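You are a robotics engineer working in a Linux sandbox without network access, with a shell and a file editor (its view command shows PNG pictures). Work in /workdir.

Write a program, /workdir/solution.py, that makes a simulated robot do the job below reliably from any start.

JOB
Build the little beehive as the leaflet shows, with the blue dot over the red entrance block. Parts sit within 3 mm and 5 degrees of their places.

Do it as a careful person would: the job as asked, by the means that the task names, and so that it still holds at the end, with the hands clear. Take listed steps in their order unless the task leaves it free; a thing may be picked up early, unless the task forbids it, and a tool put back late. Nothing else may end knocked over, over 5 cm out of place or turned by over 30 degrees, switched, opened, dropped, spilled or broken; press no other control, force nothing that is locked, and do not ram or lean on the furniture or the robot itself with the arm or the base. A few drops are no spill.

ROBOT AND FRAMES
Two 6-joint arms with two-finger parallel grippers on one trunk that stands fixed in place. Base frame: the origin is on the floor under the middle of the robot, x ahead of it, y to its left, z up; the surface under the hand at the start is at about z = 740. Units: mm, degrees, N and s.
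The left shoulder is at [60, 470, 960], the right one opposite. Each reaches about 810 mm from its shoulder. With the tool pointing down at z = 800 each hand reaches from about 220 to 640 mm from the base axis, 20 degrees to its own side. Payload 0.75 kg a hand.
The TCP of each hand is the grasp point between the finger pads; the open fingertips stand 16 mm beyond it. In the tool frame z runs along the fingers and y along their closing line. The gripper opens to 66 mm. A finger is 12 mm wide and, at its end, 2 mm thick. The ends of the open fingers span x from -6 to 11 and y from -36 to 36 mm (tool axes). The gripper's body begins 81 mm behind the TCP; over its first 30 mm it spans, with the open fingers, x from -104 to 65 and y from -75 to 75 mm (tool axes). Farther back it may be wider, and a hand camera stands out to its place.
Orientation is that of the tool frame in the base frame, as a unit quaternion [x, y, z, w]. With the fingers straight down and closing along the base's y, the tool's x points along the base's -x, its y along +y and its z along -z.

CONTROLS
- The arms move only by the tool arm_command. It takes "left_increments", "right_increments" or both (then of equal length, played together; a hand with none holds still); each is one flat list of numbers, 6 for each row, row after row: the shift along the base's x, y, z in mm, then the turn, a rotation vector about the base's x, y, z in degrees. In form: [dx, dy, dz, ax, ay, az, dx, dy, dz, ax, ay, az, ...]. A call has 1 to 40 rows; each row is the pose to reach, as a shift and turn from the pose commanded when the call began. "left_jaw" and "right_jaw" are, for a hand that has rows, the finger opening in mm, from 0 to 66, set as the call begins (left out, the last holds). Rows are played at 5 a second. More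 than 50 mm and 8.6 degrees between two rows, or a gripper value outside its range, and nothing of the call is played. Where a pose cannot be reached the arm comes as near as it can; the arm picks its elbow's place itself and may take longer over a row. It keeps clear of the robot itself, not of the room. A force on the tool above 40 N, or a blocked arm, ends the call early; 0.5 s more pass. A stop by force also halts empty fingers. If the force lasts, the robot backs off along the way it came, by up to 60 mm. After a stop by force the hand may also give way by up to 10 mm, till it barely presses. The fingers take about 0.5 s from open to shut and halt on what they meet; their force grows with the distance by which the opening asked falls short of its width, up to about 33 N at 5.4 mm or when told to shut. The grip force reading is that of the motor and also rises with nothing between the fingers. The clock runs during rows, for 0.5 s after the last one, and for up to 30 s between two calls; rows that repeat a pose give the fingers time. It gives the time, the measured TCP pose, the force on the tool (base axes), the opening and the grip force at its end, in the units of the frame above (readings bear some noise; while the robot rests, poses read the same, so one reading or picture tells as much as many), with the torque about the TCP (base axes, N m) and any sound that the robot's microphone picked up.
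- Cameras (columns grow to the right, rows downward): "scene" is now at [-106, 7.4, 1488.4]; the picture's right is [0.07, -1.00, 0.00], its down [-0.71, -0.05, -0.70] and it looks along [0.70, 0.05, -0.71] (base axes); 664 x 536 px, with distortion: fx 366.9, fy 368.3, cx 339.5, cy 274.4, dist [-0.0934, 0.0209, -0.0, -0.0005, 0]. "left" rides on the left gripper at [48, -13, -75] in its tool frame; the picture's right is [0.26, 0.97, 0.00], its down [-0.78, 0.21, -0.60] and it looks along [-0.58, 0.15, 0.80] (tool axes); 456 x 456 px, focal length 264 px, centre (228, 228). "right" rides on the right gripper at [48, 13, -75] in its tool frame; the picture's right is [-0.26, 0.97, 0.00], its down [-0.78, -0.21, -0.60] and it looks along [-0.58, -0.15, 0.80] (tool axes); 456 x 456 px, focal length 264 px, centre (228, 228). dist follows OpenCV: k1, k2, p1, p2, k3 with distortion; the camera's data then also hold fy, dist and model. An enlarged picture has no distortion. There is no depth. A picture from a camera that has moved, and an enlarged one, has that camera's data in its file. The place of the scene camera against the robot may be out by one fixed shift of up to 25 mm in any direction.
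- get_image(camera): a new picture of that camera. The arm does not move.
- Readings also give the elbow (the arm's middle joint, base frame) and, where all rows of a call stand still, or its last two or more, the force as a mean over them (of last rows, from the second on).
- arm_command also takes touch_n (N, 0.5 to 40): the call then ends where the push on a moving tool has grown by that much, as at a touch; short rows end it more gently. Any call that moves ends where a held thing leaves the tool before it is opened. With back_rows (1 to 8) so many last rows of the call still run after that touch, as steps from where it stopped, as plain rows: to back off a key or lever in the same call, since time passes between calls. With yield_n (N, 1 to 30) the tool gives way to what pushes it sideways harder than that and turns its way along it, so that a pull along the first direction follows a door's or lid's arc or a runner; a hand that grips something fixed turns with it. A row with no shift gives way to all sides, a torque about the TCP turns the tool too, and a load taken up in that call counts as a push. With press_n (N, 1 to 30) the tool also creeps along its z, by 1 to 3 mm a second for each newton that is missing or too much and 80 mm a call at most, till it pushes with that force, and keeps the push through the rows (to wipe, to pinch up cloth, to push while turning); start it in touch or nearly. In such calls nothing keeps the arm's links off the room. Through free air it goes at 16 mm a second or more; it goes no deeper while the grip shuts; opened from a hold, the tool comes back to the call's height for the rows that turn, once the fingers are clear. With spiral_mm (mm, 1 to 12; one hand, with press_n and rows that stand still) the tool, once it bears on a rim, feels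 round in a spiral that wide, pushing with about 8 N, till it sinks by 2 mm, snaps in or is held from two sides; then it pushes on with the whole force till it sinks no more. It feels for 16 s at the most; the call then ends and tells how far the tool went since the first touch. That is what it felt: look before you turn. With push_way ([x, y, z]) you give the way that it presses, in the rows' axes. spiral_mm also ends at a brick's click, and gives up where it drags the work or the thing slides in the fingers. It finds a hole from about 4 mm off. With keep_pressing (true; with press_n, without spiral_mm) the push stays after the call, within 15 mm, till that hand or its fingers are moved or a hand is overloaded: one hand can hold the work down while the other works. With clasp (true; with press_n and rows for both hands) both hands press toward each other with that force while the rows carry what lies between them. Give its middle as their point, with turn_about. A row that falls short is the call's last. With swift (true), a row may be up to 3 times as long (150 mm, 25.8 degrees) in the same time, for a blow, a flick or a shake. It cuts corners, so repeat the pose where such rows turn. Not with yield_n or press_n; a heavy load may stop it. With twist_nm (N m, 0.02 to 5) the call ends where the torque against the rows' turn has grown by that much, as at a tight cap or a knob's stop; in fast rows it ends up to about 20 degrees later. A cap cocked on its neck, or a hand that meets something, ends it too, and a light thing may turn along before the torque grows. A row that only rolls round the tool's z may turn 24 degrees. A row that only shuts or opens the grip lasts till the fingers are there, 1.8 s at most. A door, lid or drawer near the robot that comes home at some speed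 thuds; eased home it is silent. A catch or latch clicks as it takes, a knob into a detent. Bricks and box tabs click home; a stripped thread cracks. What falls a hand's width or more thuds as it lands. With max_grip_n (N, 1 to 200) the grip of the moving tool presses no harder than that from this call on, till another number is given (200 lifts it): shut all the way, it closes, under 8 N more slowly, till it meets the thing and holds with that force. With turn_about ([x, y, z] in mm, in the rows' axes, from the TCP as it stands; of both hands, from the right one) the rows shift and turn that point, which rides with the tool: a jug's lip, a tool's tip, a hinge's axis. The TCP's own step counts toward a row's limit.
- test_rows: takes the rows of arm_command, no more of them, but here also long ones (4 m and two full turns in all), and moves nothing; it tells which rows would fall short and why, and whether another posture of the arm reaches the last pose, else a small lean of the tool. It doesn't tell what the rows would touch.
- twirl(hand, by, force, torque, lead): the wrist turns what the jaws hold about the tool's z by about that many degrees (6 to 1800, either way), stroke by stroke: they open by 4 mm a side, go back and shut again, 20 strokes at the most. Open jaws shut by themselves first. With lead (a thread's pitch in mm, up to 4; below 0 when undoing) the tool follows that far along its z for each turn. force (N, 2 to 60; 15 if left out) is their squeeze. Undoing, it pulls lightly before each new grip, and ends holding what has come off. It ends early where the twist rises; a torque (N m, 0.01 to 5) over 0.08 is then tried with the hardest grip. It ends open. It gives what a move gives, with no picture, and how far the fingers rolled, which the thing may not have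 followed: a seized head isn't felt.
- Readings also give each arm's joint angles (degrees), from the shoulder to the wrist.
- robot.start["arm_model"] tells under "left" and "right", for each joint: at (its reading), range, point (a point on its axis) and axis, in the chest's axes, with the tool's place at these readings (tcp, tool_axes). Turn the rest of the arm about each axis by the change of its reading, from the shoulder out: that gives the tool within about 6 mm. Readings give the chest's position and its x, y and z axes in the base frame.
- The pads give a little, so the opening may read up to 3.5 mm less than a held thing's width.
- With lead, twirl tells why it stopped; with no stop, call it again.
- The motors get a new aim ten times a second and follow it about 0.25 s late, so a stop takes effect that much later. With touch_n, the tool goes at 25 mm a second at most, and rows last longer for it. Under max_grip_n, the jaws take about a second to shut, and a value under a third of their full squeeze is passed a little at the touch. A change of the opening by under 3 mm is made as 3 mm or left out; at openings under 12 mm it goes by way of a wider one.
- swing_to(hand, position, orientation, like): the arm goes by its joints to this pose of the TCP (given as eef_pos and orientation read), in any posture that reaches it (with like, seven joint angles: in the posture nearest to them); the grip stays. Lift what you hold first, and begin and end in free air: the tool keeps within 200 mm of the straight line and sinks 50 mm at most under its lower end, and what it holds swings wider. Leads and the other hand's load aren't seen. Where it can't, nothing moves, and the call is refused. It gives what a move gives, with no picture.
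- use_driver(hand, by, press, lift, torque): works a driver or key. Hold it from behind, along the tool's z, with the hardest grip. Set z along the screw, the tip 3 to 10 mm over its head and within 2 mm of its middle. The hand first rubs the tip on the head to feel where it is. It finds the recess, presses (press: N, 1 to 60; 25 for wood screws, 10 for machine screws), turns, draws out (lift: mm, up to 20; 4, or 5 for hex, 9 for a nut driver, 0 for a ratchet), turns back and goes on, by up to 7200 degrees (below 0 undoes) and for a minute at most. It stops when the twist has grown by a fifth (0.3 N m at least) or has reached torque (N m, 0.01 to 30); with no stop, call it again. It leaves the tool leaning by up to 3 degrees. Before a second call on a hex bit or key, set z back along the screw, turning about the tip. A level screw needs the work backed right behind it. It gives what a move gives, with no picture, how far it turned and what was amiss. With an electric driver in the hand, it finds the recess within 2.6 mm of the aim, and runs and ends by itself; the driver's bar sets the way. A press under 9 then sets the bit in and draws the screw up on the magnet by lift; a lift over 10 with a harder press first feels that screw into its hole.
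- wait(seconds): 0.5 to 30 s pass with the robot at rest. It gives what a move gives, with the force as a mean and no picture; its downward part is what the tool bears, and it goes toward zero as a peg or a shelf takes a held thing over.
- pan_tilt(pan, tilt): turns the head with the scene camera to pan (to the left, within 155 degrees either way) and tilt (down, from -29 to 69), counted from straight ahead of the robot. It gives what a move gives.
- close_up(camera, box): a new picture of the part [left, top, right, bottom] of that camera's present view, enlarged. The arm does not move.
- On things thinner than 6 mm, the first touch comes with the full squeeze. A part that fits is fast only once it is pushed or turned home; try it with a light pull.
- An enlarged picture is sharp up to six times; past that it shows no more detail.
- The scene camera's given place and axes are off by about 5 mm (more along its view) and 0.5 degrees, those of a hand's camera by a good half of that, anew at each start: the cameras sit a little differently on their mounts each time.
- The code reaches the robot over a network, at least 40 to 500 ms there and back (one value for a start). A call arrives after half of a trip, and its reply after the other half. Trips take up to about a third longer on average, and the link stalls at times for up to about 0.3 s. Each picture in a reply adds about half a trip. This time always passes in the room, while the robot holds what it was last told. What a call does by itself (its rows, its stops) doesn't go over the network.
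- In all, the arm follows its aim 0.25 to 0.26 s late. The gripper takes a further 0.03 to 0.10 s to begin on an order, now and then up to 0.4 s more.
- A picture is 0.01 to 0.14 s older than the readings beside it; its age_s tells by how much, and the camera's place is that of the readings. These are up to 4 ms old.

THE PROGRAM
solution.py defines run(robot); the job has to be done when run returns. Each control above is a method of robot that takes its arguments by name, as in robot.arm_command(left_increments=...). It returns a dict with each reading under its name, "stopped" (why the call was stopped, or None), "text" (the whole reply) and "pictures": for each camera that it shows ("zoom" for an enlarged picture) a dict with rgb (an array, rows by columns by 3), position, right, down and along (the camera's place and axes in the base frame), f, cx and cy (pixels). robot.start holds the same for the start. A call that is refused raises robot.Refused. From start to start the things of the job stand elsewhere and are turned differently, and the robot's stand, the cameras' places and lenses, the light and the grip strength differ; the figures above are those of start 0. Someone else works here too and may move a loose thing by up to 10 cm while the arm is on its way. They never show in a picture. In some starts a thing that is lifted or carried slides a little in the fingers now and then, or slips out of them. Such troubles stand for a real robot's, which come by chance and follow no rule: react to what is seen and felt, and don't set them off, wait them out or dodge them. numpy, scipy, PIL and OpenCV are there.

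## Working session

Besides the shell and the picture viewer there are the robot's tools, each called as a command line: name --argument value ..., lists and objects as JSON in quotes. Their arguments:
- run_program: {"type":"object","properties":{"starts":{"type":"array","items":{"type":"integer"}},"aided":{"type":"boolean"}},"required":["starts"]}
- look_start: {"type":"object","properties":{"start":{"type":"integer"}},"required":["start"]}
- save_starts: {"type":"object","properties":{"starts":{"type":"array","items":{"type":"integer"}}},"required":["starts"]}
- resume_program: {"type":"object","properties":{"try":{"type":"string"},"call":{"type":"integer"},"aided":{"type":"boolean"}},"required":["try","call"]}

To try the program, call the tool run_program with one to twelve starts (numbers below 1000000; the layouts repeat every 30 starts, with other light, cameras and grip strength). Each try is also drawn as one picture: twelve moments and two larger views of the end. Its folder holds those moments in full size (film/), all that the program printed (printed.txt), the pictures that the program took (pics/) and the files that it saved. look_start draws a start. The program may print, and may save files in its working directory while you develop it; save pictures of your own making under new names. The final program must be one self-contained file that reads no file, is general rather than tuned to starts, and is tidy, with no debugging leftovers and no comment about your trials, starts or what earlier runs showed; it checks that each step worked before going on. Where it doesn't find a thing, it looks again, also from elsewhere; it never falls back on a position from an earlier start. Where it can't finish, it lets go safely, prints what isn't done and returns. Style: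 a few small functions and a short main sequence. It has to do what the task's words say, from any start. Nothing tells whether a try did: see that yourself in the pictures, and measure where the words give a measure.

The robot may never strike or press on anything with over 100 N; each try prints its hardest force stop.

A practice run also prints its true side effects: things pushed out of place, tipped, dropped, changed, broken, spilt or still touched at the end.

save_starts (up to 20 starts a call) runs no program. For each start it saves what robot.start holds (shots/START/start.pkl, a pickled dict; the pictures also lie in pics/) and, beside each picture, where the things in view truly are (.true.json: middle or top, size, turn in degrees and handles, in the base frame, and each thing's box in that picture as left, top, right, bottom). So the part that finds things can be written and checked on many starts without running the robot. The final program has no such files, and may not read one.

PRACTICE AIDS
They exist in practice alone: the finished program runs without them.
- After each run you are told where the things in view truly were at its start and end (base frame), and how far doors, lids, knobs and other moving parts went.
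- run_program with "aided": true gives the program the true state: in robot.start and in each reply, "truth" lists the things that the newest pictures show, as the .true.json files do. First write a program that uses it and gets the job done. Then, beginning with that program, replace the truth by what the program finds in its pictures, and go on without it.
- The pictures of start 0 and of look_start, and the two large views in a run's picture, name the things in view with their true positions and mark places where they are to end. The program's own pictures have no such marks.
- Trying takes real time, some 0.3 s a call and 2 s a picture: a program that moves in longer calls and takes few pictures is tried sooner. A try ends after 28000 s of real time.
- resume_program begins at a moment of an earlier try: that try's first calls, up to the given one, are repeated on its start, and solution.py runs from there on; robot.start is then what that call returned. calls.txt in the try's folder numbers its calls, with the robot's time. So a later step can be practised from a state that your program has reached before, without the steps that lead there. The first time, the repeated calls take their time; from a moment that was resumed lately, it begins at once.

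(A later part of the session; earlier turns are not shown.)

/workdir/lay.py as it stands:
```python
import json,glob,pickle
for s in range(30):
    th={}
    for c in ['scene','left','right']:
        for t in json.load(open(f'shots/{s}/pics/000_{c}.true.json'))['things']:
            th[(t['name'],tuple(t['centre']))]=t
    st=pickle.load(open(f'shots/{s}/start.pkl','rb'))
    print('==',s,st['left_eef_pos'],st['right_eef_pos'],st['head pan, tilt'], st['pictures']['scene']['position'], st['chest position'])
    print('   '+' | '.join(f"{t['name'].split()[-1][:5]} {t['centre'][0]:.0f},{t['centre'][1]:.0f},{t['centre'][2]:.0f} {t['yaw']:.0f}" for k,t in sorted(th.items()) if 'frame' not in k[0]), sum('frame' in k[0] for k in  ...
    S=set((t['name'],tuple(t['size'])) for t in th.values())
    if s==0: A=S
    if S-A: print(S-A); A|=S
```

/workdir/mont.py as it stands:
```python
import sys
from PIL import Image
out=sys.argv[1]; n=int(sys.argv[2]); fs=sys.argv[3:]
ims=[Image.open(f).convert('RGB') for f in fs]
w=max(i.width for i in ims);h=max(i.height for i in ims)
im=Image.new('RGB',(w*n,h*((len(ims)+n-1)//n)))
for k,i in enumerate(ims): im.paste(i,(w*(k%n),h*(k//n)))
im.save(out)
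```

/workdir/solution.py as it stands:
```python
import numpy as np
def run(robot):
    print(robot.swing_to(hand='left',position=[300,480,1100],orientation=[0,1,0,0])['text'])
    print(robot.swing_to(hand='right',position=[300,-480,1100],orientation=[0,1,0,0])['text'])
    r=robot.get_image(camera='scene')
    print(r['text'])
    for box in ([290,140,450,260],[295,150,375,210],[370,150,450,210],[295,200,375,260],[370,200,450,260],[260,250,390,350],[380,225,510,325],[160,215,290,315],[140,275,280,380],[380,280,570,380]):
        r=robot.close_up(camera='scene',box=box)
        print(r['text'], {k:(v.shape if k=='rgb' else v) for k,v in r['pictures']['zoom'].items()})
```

View /workdir/pics/a.png

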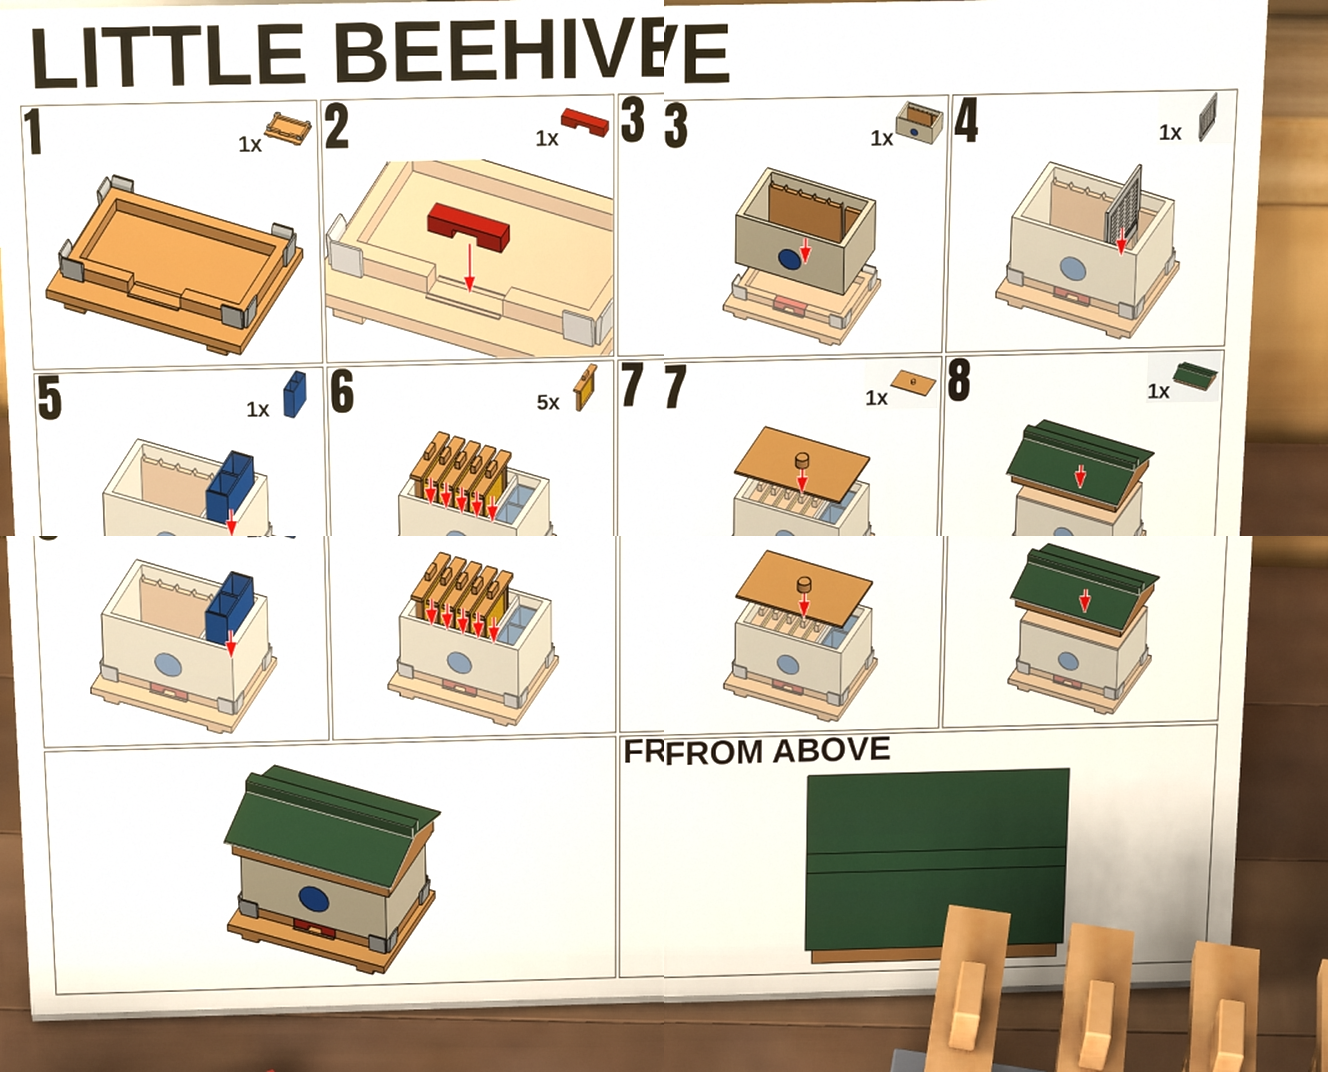

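View /workdir/pics/b.png

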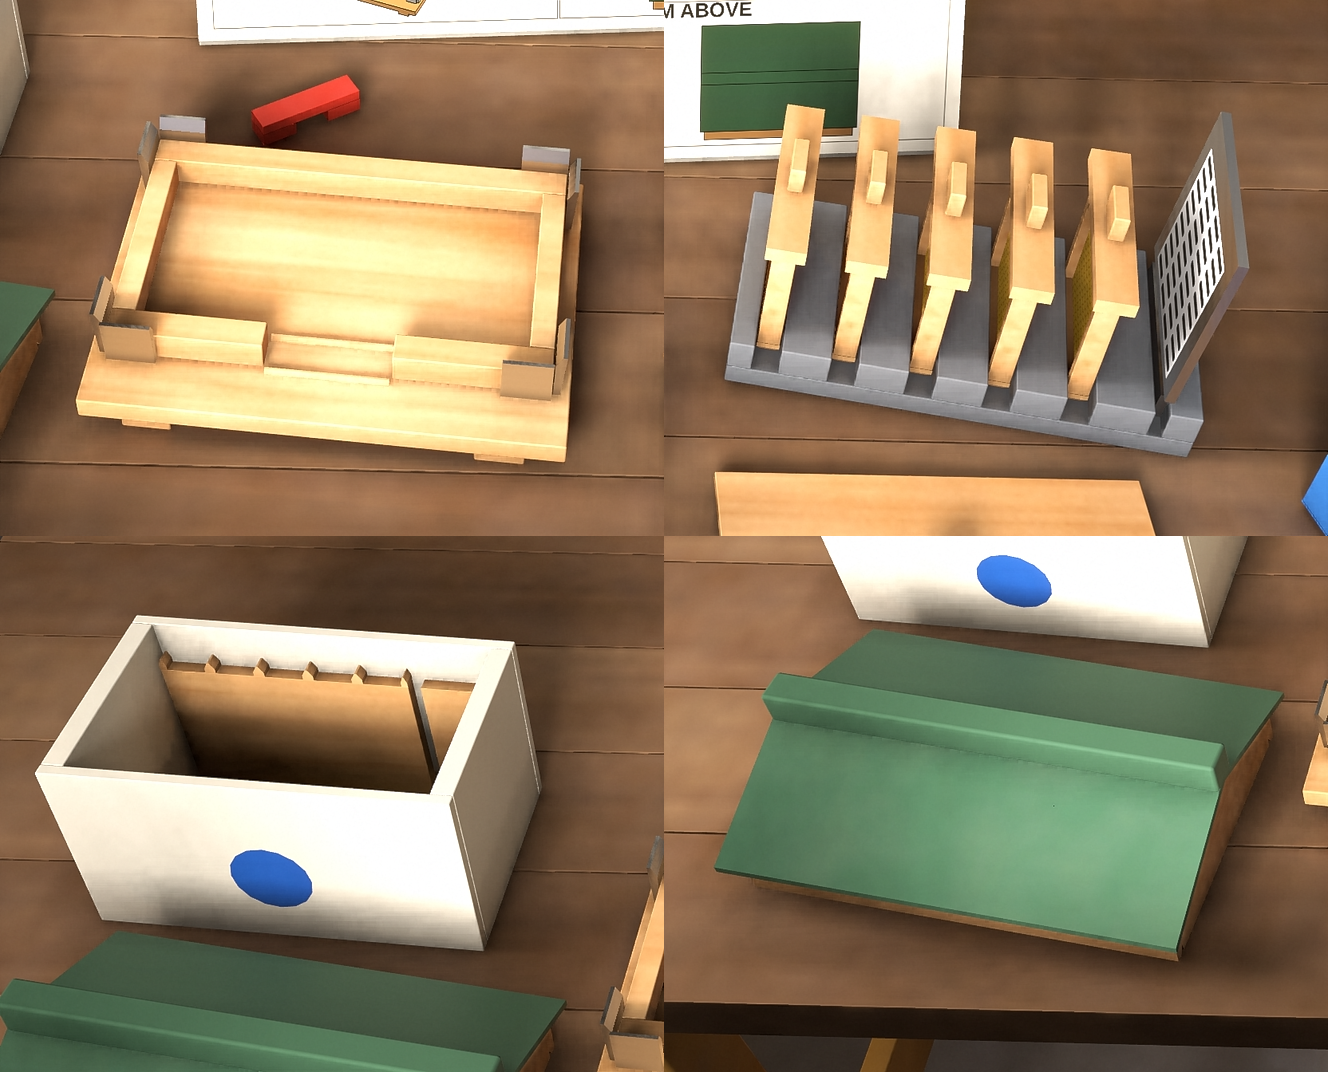

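View /workdir/pics/ov0.png

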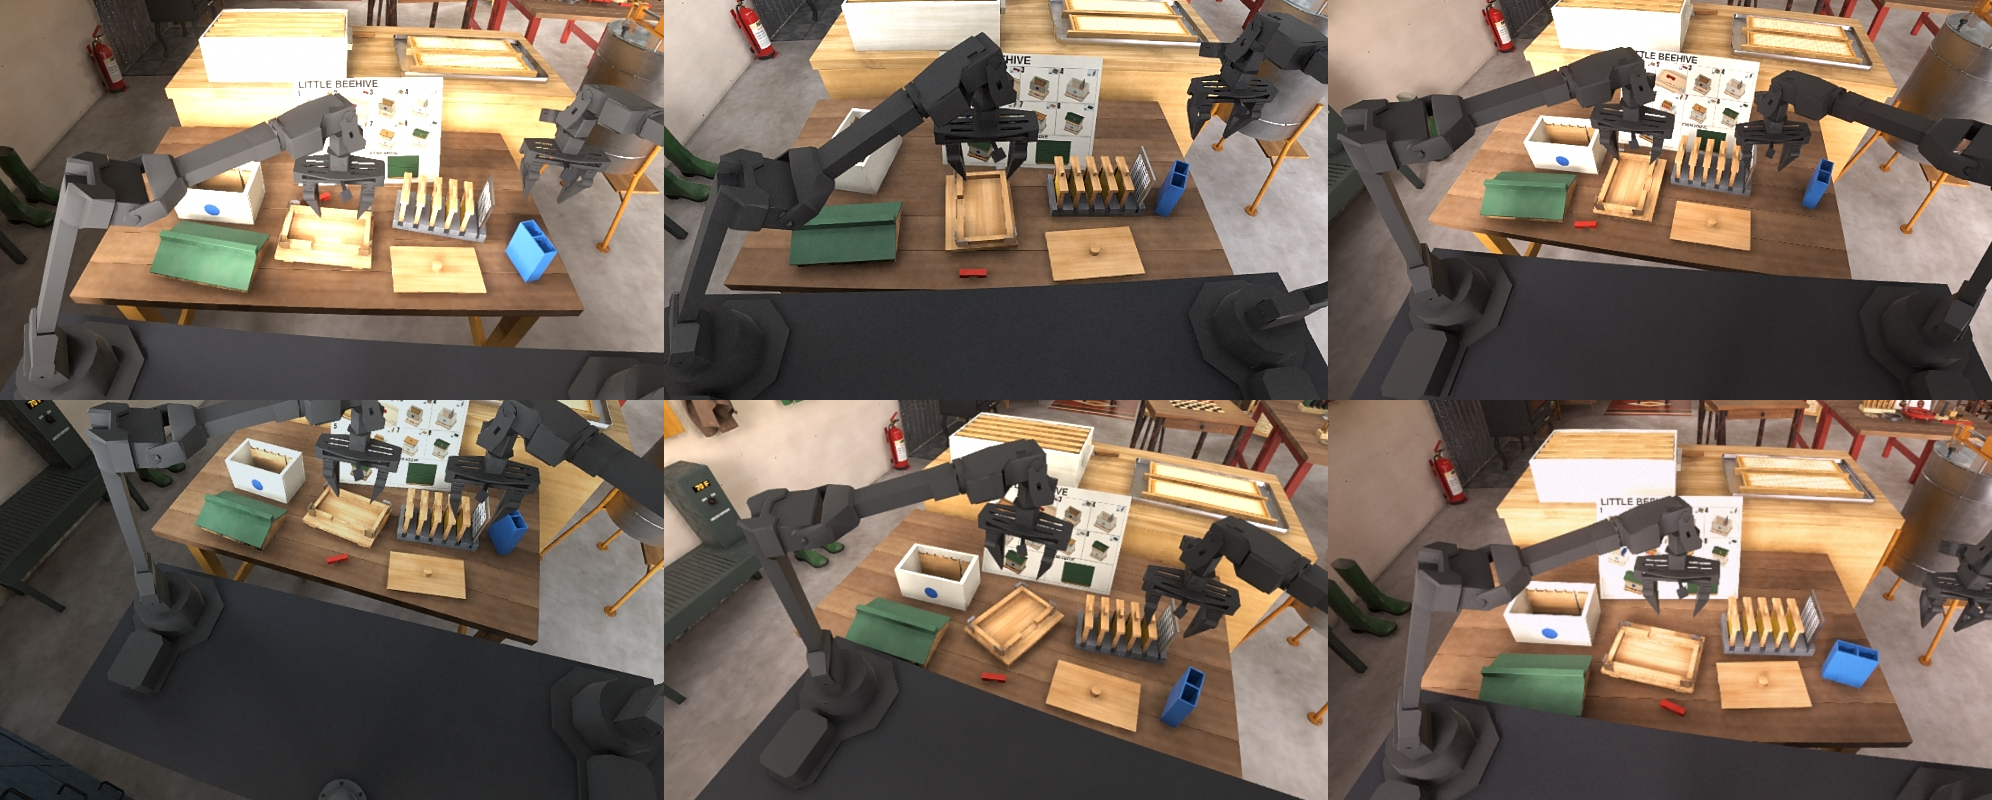

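View /workdir/pics/ov12.png

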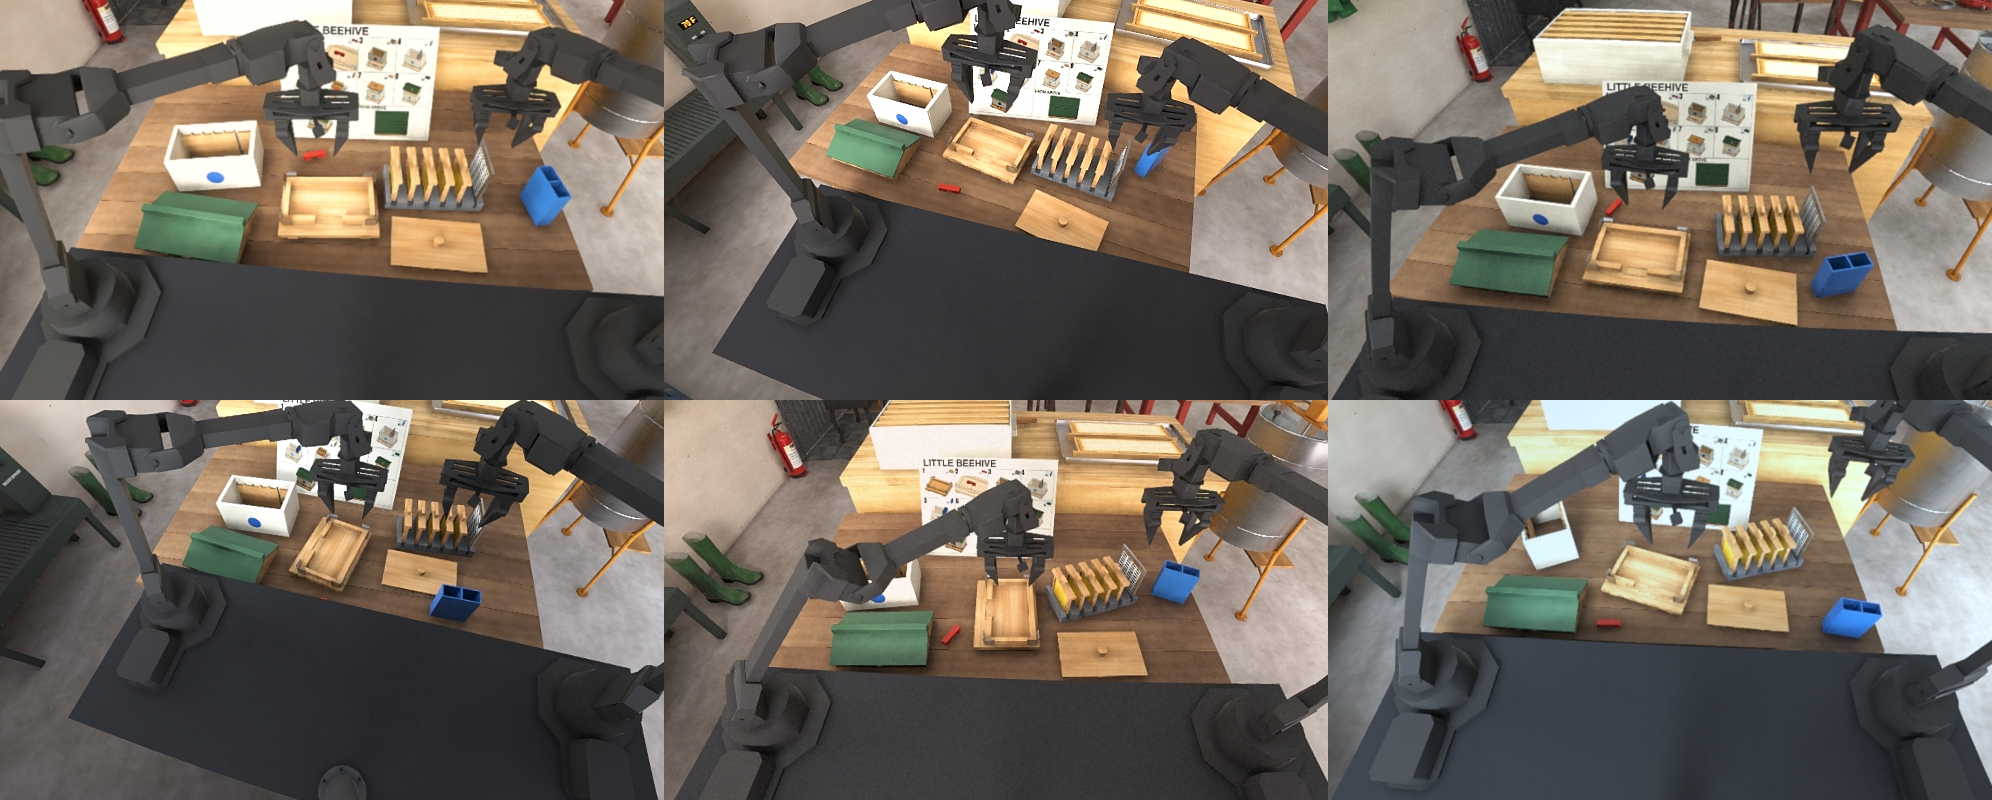

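```bash
mkdir -p /workdir/src; cd /workdir
cat > src/kin0.py <<'E'
import numpy as np
from scipy.spatial.transform import Rotation
def rot(v): return Rotation.from_rotvec(v, degrees=True).as_matrix()
def rx(a): return rot([a,0,0])
def ry(a): return rot([0,a,0])
def rz(a): return rot([0,0,a])
def pose(p=(0,0,0),R=np.eye(3)):
    T=np.eye(4); T[:3,:3]=R; T[:3,3]=p; return T
inv=np.linalg.inv
SIDE={'left':-1,'right':1}
WT=np.array([[0,0,1],[0,1,0],[-1,0,0.]])
def fk(hand,q):
    s=SIDE[hand]; B=rz(s*q[0])
    el=np.array([60,-470*s,960.])+B@ry(q[1])@[60,0,300]
    F=B@ry(q[1]+q[2]-90); w=el+F@[300,0,0]
    W=F@rx(s*q[3])@ry(q[4])@rx(s*q[5])
    return pose(w+W@[199.8,0,0],W@WT)
def ik(hand,T):
    s=SIDE[hand]; w=T[:3,3]-199.8*T[:3,2]-[60,-470*s,960.]
    az=np.degrees(np.arctan2(w[1],w[0])); d=np.linalg.norm(w); a=np.hypot(60,300)
    if d>a+299: return None
    up=np.degrees(np.arcsin(w[2]/d)+np.arccos((a*a+d*d-300**2)/(2*a*d)))
    fo=np.degrees(np.arcsin(w[2]/d)-np.arccos((300**2+d*d-a*a)/(2*300*d)))
    j2=90-np.degrees(np.arctan2(60,300))-up; j3=90-j2-fo
    M=(rz(az)@ry(-fo)).T@T[:3,:3]@WT.T
    e=Rotation.from_matrix(M).as_euler('XYX',degrees=True)
    return np.array([s*az,j2,j3,s*e[0],e[1],s*e[2]])
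def tool(p,az,tilt):
    """camera side toward azimuth az, fingers lean toward az by tilt"""
    return pose(p,rz(az)@ry(-tilt)@np.diag([1,-1,-1.]))
def read(r,hand): return pose(r[hand+'_eef_pos'],Rotation.from_quat(r[hand+'_orientation']).as_matrix())
def joints(r,hand): return np.delete(r[hand+'_joint angles'],2)
E
cat > src/exp0.py <<'E'
import pickle,time
class Log:
    def __init__(s,robot): s.robot=robot; s.last=robot.start; s.n=0; s.log=[]; s.add('start',{},robot.start)
    def add(s,name,kw,r):
        s.log.append((s.n,name,kw,{k:(v if k!='pictures' else {c:{a:b for a,b in p.items() if a!='rgb'} for c,p in v.items()}) for k,v in r.items()}))
        pickle.dump(s.log,open('log.pkl','wb'))
        if 'left_eef_pos' in r: s.last=r
    def __call__(s,name,**kw):
        t=time.time(); r=getattr(s.robot,name)(**kw); s.n+=1; s.add(name,kw,r); s.dt=time.time()-t; return r
def goto(L,hand,T,**kw):
    q0=joints(L.last,hand); q1=ik(hand,T); T0=fk(hand,q0)
    print('goto',hand,np.round(q1))
    n=int(max(np.abs(q1-q0).sum()/7,np.linalg.norm(T[:3,3]-T0[:3,3])/25))+1
    P=[fk(hand,q0+(q1-q0)*(k+1)/n) for k in range(n)]
    for i in range(0,n,38):
        rows=[]
        for p in P[i:i+38]: rows+=list(p[:3,3]-T0[:3,3])+list(Rotation.from_matrix(p[:3,:3]@T0[:3,:3].T).as_rotvec(degrees=True))
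        T0=p
        r=L('arm_command',**{hand+'_increments':[float(x) for x in rows+rows[-6:]]},**kw)
    E=read(r,hand)
    print(L.n,'err',np.round(E[:3,3]-T[:3,3],1),np.round(Rotation.from_matrix(E[:3,:3]@T[:3,:3].T).as_rotvec(degrees=True),1),r[hand+'_contact_force'],r['stopped'],list(r['pictures']),round(L.dt,1))
    return r
E
cat > src/e1.py <<'E'
def run(robot):
    L=Log(robot)
    L('swing_to',hand='right',position=[300,-480,1100],orientation=[0,1,0,0])
    r=goto(L,'left',tool([470,81,960],0,36)); print(r['text'])
    L('get_image',camera='left')
    for d in ([1,0,0],[1,0,0],[1,0,0],[1,0,0],[-1,0,0],[-1,0,0],[-1,0,0],[-1,0,0],[-4,0,0],[0,2,0],[0,2,0],[0,2,0],[0,-2,0],[0,-2,0],[0,-2,0],[0,0,-2],[0,0,-2],[0,0,-2],[0,0,2],[0,0,2],[0,0,2]):
        a=read(L.last,'left')
        r=L('arm_command',left_increments=d+[0,0,0]); b=read(r,'left')
        print(d,np.round(b[:3,3]-a[:3,3],1),np.round(Rotation.from_matrix(b[:3,:3]@a[:3,:3].T).as_rotvec(degrees=True),2),r['left_contact_force'],round(L.dt,2),r['time'])
    for p,az,t in (([470,81,880],0,36),([430,60,900],180,0),([470,140,900],-90,20),([580,387,960],40,36),([585,387,930],-90,30),([530,387,930],180,0),([396,354,960],-90,25),([396,354,900],180,0),([300,480,1100],180,0)):
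        goto(L,'left',tool(p,az,t),left_jaw=10); L('get_image',camera='left'); L('close_up',camera='left',box=[114,60,342,288])
    for p,az,t in (([570,-200,980],0,36),([560,-290,930],0,36),([520,-200,920],180,-20),([433,-406,930],90,30),([433,-406,930],180,0),([380,-189,880],180,0),([406,-189,900],90,30)):
        goto(L,'right',tool(p,az,t),right_jaw=10); L('get_image',camera='right'); L('close_up',camera='right',box=[114,60,342,288])
E
cat src/kin0.py src/exp0.py src/e1.py > solution.py
python3 -c "
from solution import *
import pickle
for s in (0,1,5):
  r=pickle.load(open(f'shots/{s}/start.pkl','rb'))
  for h in SIDE:
    print(np.round(fk(h,joints(r,h))-read(r,h),3)[:3].ravel(), ik(h,read(r,h))-joints(r,h))
for p,az,t in (([470,81,960],0,36),([470,81,880],0,36),([430,60,900],180,0),([470,140,900],-90,20),([580,387,960],40,36),([585,387,930],-90,30),([530,387,930],180,0),([396,354,960],-90,25),([396,354,900],180,0),([300,480,1100],180,0)): print(ik('left',tool(p,az,t)))
for p,az,t in (([570,-200,980],0,36),([560,-290,930],0,36),([520,-200,920],180,-20),([433,-406,930],90,30),([433,-406,930],180,0),([380,-189,880],180,0),([406,-189,900],90,30)): print(ik('right',tool(p,az,t)))
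"
```

```text
[ 0.    -0.001 -0.001 -0.091 -0.001  0.     0.    -0.316  0.001  0.
  0.    -0.593] [-0.00697283 -0.09226846  0.04631994 -0.05493927  0.0038126  -0.04679932]
[ 0.     0.    -0.001  0.521  0.    -0.    -0.     0.067  0.001 -0.
  0.     0.249] [ 0.01677204 -0.13693954  0.22062616 -0.00060609 -0.15951421  0.00319226]
[-0.    -0.001  0.     0.116 -0.001 -0.     0.    -0.639 -0.     0.
  0.     0.15 ] [-0.02317059 -0.41918415  0.80960728  0.0111675  -0.40935313 -0.06328058]
[ 0.     0.    -0.001  0.481  0.     0.     0.001  0.315  0.001  0.001
  0.    -0.036] [-0.00351881 -0.11061407  0.11321854 -0.0663356  -0.02319949 -0.01456564]
[ 0.     0.001 -0.     0.397  0.001 -0.    -0.    -0.504  0.    -0.
  0.    -0.366] [ 0.00603912 -0.16702766  0.21204287 -0.00530215 -0.04632924  0.07649987]
[ 0.    -0.    -0.001  0.675 -0.     0.     0.     0.207  0.001  0.
  0.    -0.215] [-0.0282878  -0.16704614  0.14983336 -0.01131687 -0.03635746 -0.00531444]
[  53.05377588   28.49422873   75.66667419  -33.94076638   57.28340359
 -112.92255512]
[  53.05377588   34.10403974   82.23888387  -39.58062606   47.49891262
 -103.72695105]
[4.79356734e+01 4.47674412e+01 5.11517013e+01 3.18055468e-15
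 8.40808575e+01 4.79356734e+01]
[ 32.54625484  30.43938843  79.1334527   19.2897322   60.77965336
 114.48722563]
[  20.23122779   23.00332508   84.66581753  -36.78992775   58.42451806
 -103.87654878]
[-1.84374176 37.68380051 63.4069074  30.3660438  81.32644139 82.82193605]
[ 1.00149340e+01  2.61948711e+01  7.78695545e+01 -7.95138670e-16
  7.59355744e+01  1.00149340e+01]
[  5.3661144    0.36118506 112.91217221  27.25064134  66.77107124
  84.43439265]
[1.90466243e+01 6.98616900e+00 1.13162775e+02 1.59027734e-15
 5.98510562e+01 1.90466243e+01]
[-2.38594403e+00 -2.20879379e+01  1.04569051e+02  5.96354003e-16
  9.75188874e+01 -2.38594403e+00]
[  34.5198845    25.47897125   76.71578168  -25.81874246   49.88988823
 -133.59427265]
[  25.19763223   18.8696946    97.41091975  -27.05802188   33.37514204
 -136.05915623]
[ 34.58104884  27.11588574  80.72810073 -13.50597086  56.22081838
  40.54131613]
[ -5.497593     9.87888318 108.42100576  32.36775813  68.38337557
  70.51534817]
[  9.73610534   8.32129609 104.91519818   0.          66.76350573
   9.73610534]
[ 4.12871767e+01  2.03958799e+01  9.75263579e+01 -3.18055468e-15
  6.20777621e+01  4.12871767e+01]
[ 27.62802808  15.30640816 107.03470891  36.09285753  48.76222631
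  95.48092652]
```

run_program --starts '[0]' --aided true

```text
start 0: the program ran to its end; ended at 154 s after 77 calls; force stops 0; side effects: none; picture: runs/005_start0/film.png
truly, at the start (base frame, mm): hive floor middle [481.0, 81.0, 766.0], turned -92.0 degrees; entrance block middle [620.0, 116.0, 748.0], turned 123.0 degrees; hive box middle [585.0, 387.0, 795.0], turned -92.0 degrees; queen screen middle [562.0, -317.0, 813.0], turned -98.0 degrees; bee feeder middle [433.0, -406.0, 797.0], turned -73.0 degrees; comb frame middle [592.0, -115.0, 803.0], turned -98.0 degrees; comb frame middle [586.0, -155.0, 803.0], turned -98.0 degrees; comb frame middle [580.0, -195.0, 803.0], turned -98.0 degrees; comb frame middle [574.0, -234.0, 803.0], turned -98.0 degrees; comb frame middle [568.0, -274.0, 803.0], turned -98.0 degrees; cover board middle [406.0, -189.0, 754.0], turned -87.0 degrees; hive roof middle [396.0, 354.0, 778.0], turned -97.0 degrees; comb rack middle [577.0, -214.0, 755.0], turned -98.0 degrees
truly, at the end (base frame, mm): hive floor middle [481.0, 81.0, 766.0], turned -92.0 degrees; entrance block middle [620.0, 116.0, 748.0], turned 123.0 degrees; hive box middle [585.0, 387.0, 795.0], turned -92.0 degrees; queen screen middle [562.0, -317.0, 813.0], turned -98.0 degrees; bee feeder middle [433.0, -406.0, 797.0], turned -73.0 degrees; comb frame middle [592.0, -115.0, 803.0], turned -98.0 degrees; comb frame middle [586.0, -155.0, 803.0], turned -98.0 degrees; comb frame middle [580.0, -195.0, 803.0], turned -98.0 degrees; comb frame middle [574.0, -234.0, 803.0], turned -98.0 degrees; comb frame middle [568.0, -274.0, 803.0], turned -98.0 degrees; cover board middle [406.0, -189.0, 754.0], turned -87.0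 degrees; hive roof middle [396.0, 354.0, 778.0], turned -97.0 degrees; comb rack middle [577.0, -214.0, 755.0], turned -98.0 degrees; beehive leaflet middle [796.0, -12.0, 873.0], turned -83.0 degrees
 0. 0.] [7.6, -11.4, 0.1] 0.59 24.4
[0, -2, 0] [ 0.   0.  -0.1] [0. 0. 0.] [4.0, -5.4, -1.0] 0.55 25.5
[0, -2, 0] [0.1 0.  1.4] [ 0.08 -0.    0.14] [-3.6, 5.4, -2.9] 1.02 26.5
[0, -2, 0] [ 0.8 -0.5  2.5] [-0.25 -0.22  0.04] [-4.4, 7.0, -2.2] 0.73 27.5
[0, 0, -2] [ 0.2 -0.4  0.3] [-0.03 -0.15  0.11] [-0.4, 1.3, -0.1] 0.57 28.6
[0, 0, -2] [ 0.3 -0.4 -0.1] [-0.14 -0.    0.08] [-2.3, 4.8, -0.7] 0.57 29.6
[0, 0, -2] [ 0.9 -1.3  0.7] [-0.47 -0.37 -0.03] [1.0, -0.8, 3.2] 0.61 30.6
[0, 0, 2] [-0.2  0.   0. ] [0. 0. 0.] [0.0, 1.7, 1.3] 1.06 31.7
[0, 0, 2] [-0.3  0.7 -0.1] [0.22 0.14 0.07] [-0.2, 0.0, -0.6] 0.8 32.7
[0, 0, 2] [-0.4  1.3 -0.4] [0.29 0.22 0.21] [-4.3, 5.8, -2.9] 0.78 33.8
goto left [  53.   34.   82.  -40.   47. -104.]
26 err [-1.5 -2.6  9.7] [-0.4 -0.3 -0.5] [1.1, -0.9, 3.3] None [] 1.7
goto left [48. 45. 51.  0. 84. 48.]
30 err [-3.9  0.2 -5. ] [ 2.1  1.7 -0.2] [-10.5, 12.1, -1.3] None [] 1.6
goto left [ 33.  30.  79.  19.  61. 114.]
33 err [ 0.7 -0.9 -7.2] [2.1 0.7 0.1] [10.7, -7.6, -1.1] None [] 5.9
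goto left [  20.   23.   85.  -37.   58. -104.]
37 err [ 2.  -3.3  0.8] [2.  2.  1.6] [10.8, -5.1, -0.8] None [] 1.8
goto left [-2. 38. 63. 30. 81. 83.]
41 err [-3.   1.6  8.6] [-0.8  3.  -0.9] [-13.6, -0.9, -2.5] None [] 2.1
goto left [10. 26. 78. -0. 76. 10.]
44 err [ 2.7  3.9 -5.1] [-1.5  2.3  0.3] [12.3, -2.1, -0.5] None [] 3.7
goto left [  5.   0. 113.  27.  67.  84.]
47 err [ 0.4 -3.5  8.6] [ 2.4  0.6 -1.2] [8.0, -1.2, -0.6] None [] 5.1
goto left [ 19.   7. 113.   0.  60.  19.]
50 err [-1.1  2.   6.1] [-1.3  1.1  0.8] [0.2, 0.9, 2.9] None [] 3.7
goto left [ -2. -22. 105.   0.  98.  -2.]
53 err [-0.2 -2.5 -6.5] [-0.2  1.3 -0.3] [0.3, -2.0, -4.4] None [] 3.3
goto right [  35.   25.   77.  -26.   50. -134.]
57 err [-4.7 -5.  -8.5] [-0.3  2.6 -0.5] [-9.1, -6.3, -1.9] None [] 2.5
goto right [  25.   19.   97.  -27.   33. -136.]
60 err [-0.9  5.7 -5.3] [-0.1  0.4  0.4] [10.5, 5.6, -1.5] None [] 2.4
goto right [ 35.  27.  81. -14.  56.  41.]
63 err [-0.2 -7.1  7.4] [-1.3  3.1 -0.6] [-6.5, -5.7, 0.1] None [] 6.1
goto right [ -5.  10. 108.  32.  68.  71.]
66 err [ 1.   5.4 -0.4] [-1.3  0.5 -0. ] [8.9, -1.2, -0.9] None [] 4.8
goto right [ 10.   8. 105.   0.  67.  10.]
69 err [-4.5 -3.5 -3. ] [ 1.   2.2 -0.9] [-1.6, -0.7, -5.0] None [] 3.6
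goto right [41. 20. 98. -0. 62. 41.]
72 err [ 1.2 -1.5  6. ] [-0.3 -1.3  0.7] [-4.1, -4.2, 0.7] None [] 2.7
goto right [ 28.  15. 107.  36.  49.  95.]
75 err [ 0.4  4.9 -5.1] [-2.   0.5  0.5] [7.6, 4.8, -2.1] None [] 2.8
```

```bash
cd /workdir; r=$(ls -d runs/* | tail -1); echo $r; cat $r/printed.txt; ls $r $r/pics | grep -v json | tr '\n' ' '
```

```text
runs/005_start0
goto left [  53.   28.   76.  -34.   57. -113.]
3 err [-3.1 -2.  -8. ] [2.4 2.4 0.9] [7.9, -10.7, 0.1] None [] 1.7
time: 11.6
left_eef_pos: [466.9, 79.0, 952.0]
left_orientation: [0.957, 0.001, 0.289, -0.022]
left_contact_force: [7.9, -10.7, 0.1]
left_wrist_torque: [-0.01, 0.13, 0.16]
left_opening: 66.1
left_finger_force: 0.0
left_joint angles: [53.4, 30.9, 0.0, 72.3, -32.4, 61.4, -114.5]
left_elbow: [181.9, 305.1, 1187.1]
right_eef_pos: [302.0, -479.2, 1096.1]
right_orientation: [0.0, 1.0, 0.001, -0.008]
right_contact_force: [6.0, 1.4, 4.1]
right_wrist_torque: [0.06, -0.18, -0.14]
right_opening: 66.1
right_finger_force: 0.1
right_joint angles: [-2.2, -21.1, 0.0, 104.5, 0.1, 97.6, -2.3]
right_elbow: [7.8, -468.0, 1261.2]
left joints allow a turn about the tool's z of: [60.0, -290.0]
chest position: [-0.0, 0.1, 960.1]
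chest axes: [[1.0, 0.0, 0.0], [0.0, 1.0, 0.0], [0.0, 0.0, 1.0]]
head pan, tilt: [4.2, 45.3]
[1, 0, 0] [1.  0.7 0. ] [0. 0. 0.] [7.2, -11.1, 0.4] 0.89 13.1
[1, 0, 0] [0.4 0.4 0. ] [0. 0. 0.] [7.3, -10.6, -1.2] 0.94 14.1
[1, 0, 0] [0.9 0.8 0.3] [0.11 0.   0.03] [5.8, -7.7, -1.5] 0.59 15.1
[1, 0, 0] [0.4 0.4 0. ] [ 0.14  0.   -0.08] [-0.2, -1.0, -2.6] 0.88 16.2
[-1, 0, 0] [0. 0. 0.] [0. 0. 0.] [1.2, -3.2, -2.1] 0.62 17.2
[-1, 0, 0] [-0.1  0.4 -0.5] [0. 0. 0.] [3.0, -4.3, -3.1] 0.75 18.2
[-1, 0, 0] [0. 0. 0.] [0. 0. 0.] [6.4, -8.1, -2.1] 0.58 19.2
[-1, 0, 0] [0.  0.  1.2] [-0.11 -0.11 -0.04] [7.8, -10.7, -0.1] 0.72 20.3
[-4, 0, 0] [-2.7  1.7  0.5] [0.08 0.11 0.15] [9.0, -10.9, -0.1] 0.96 21.3
[0, 2, 0] [-1.1  1.3 -0.2] [0.11 0.   0.03] [9.1, -11.1, -0.2] 0.59 22.3
[0, 2, 0] [-1.   0.8 -0.3] [-0.15  0.01 -0.29] [9.0, -10.3, 0.2] 0.6 23.4
[0, 2, 0] [-0.8  1.   0.8] [0. 0. 0.] [7.6, -11.4, 0.1] 0.59 24.4
[0, -2, 0] [ 0.   0.  -0.1] [0. 0. 0.] [4.0, -5.4, -1.0] 0.55 25.5
[0, -2, 0] [0.1 0.  1.4] [ 0.08 -0.    0.14] [-3.6, 5.4, -2.9] 1.02 26.5
[0, -2, 0] [ 0.8 -0.5  2.5] [-0.25 -0.22  0.04] [-4.4, 7.0, -2.2] 0.73 27.5
[0, 0, -2] [ 0.2 -0.4  0.3] [-0.03 -0.15  0.11] [-0.4, 1.3, -0.1] 0.57 28.6
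[0, 0, -2] [ 0.3 -0.4 -0.1] [-0.14 -0.    0.08] [-2.3, 4.8, -0.7] 0.57 29.6
[0, 0, -2] [ 0.9 -1.3  0.7] [-0.47 -0.37 -0.03] [1.0, -0.8, 3.2] 0.61 30.6
[0, 0, 2] [-0.2  0.   0. ] [0. 0. 0.] [0.0, 1.7, 1.3] 1.06 31.7
[0, 0, 2] [-0.3  0.7 -0.1] [0.22 0.14 0.07] [-0.2, 0.0, -0.6] 0.8 32.7
[0, 0, 2] [-0.4  1.3 -0.4] [0.29 0.22 0.21] [-4.3, 5.8, -2.9] 0.78 33.8
goto left [  53.   34.   82.  -40.   47. -104.]
26 err [-1.5 -2.6  9.7] [-0.4 -0.3 -0.5] [1.1, -0.9, 3.3] None [] 1.7
goto left [48. 45. 51.  0. 84. 48.]
30 err [-3.9  0.2 -5. ] [ 2.1  1.7 -0.2] [-10.5, 12.1, -1.3] None [] 1.6
goto left [ 33.  30.  79.  19.  61. 114.]
33 err [ 0.7 -0.9 -7.2] [2.1 0.7 0.1] [10.7, -7.6, -1.1] None [] 5.9
goto left [  20.   23.   85.  -37.   58. -104.]
37 err [ 2.  -3.3  0.8] [2.  2.  1.6] [10.8, -5.1, -0.8] None [] 1.8
goto left [-2. 38. 63. 30. 81. 83.]
41 err [-3.   1.6  8.6] [-0.8  3.  -0.9] [-13.6, -0.9, -2.5] None [] 2.1
goto left [10. 26. 78. -0. 76. 10.]
44 err [ 2.7  3.9 -5.1] [-1.5  2.3  0.3] [12.3, -2.1, -0.5] None [] 3.7
goto left [  5.   0. 113.  27.  67.  84.]
47 err [ 0.4 -3.5  8.6] [ 2.4  0.6 -1.2] [8.0, -1.2, -0.6] None [] 5.1
goto left [ 19.   7. 113.   0.  60.  19.]
50 err [-1.1  2.   6.1] [-1.3  1.1  0.8] [0.2, 0.9, 2.9] None [] 3.7
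goto left [ -2. -22. 105.   0.  98.  -2.]
53 err [-0.2 -2.5 -6.5] [-0.2  1.3 -0.3] [0.3, -2.0, -4.4] None [] 3.3
goto right [  35.   25.   77.  -26.   50. -134.]
57 err [-4.7 -5.  -8.5] [-0.3  2.6 -0.5] [-9.1, -6.3, -1.9] None [] 2.5
goto right [  25.   19.   97.  -27.   33. -136.]
60 err [-0.9  5.7 -5.3] [-0.1  0.4  0.4] [10.5, 5.6, -1.5] None [] 2.4
goto right [ 35.  27.  81. -14.  56.  41.]
63 err [-0.2 -7.1  7.4] [-1.3  3.1 -0.6] [-6.5, -5.7, 0.1] None [] 6.1
goto right [ -5.  10. 108.  32.  68.  71.]
66 err [ 1.   5.4 -0.4] [-1.3  0.5 -0. ] [8.9, -1.2, -0.9] None [] 4.8
goto right [ 10.   8. 105.   0.  67.  10.]
69 err [-4.5 -3.5 -3. ] [ 1.   2.2 -0.9] [-1.6, -0.7, -5.0] None [] 3.6
goto right [41. 20. 98. -0. 62. 41.]
72 err [ 1.2 -1.5  6. ] [-0.3 -1.3  0.7] [-4.1, -4.2, 0.7] None [] 2.7
goto right [ 28.  15. 107.  36.  49.  95.]
75 err [ 0.4  4.9 -5.1] [-2.   0.5  0.5] [7.6, 4.8, -2.1] None [] 2.8
runs/005_start0: calls.txt film film.png log.pkl pics printed.txt solution.py  runs/005_start0/pics: 000_left.png 000_right.png 000_scene.png 005_left.png 033_left.png 034_zoom.png 038_left.png 039_zoom.png 042_left.png 043_zoom.png 047_left.png 048_zoom.png 052_left.png 053_zoom.png 056_left.png 057_zoom.png 060_left.png 061_zoom.png 064_left.png 065_zoom.png 068_left.png 069_zoom.png 073_right.png 074_zoom.png 077_right.png 078_zoom.png 081_right.png 082_zoom.png 085_right.png 086_zoom.png 088_right.png 089_zoom.png 092_right.png 093_zoom.png 095_right.png 096_zoom.png 
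```

```bash
cd /workdir; p=runs/005_start0/pics; python3 mont.py pics/a.png 4 $p/005_left.png $p/033_left.png $p/034_zoom.png $p/038_left.png $p/039_zoom.png $p/042_left.png $p/043_zoom.png $p/047_left.png $p/048_zoom.png $p/052_left.png $p/053_zoom.png $p/056_left.png;  python3 mont.py pics/b.png 4 $p/060_left.png $p/064_left.png $p/073_right.png $p/074_zoom.png $p/077_right.png $p/078_zoom.png $p/081_right.png $p/082_zoom.png $p/085_right.png $p/086_zoom.png $p/092_right.png $p/095_right.png
```

```text
(no output)
```

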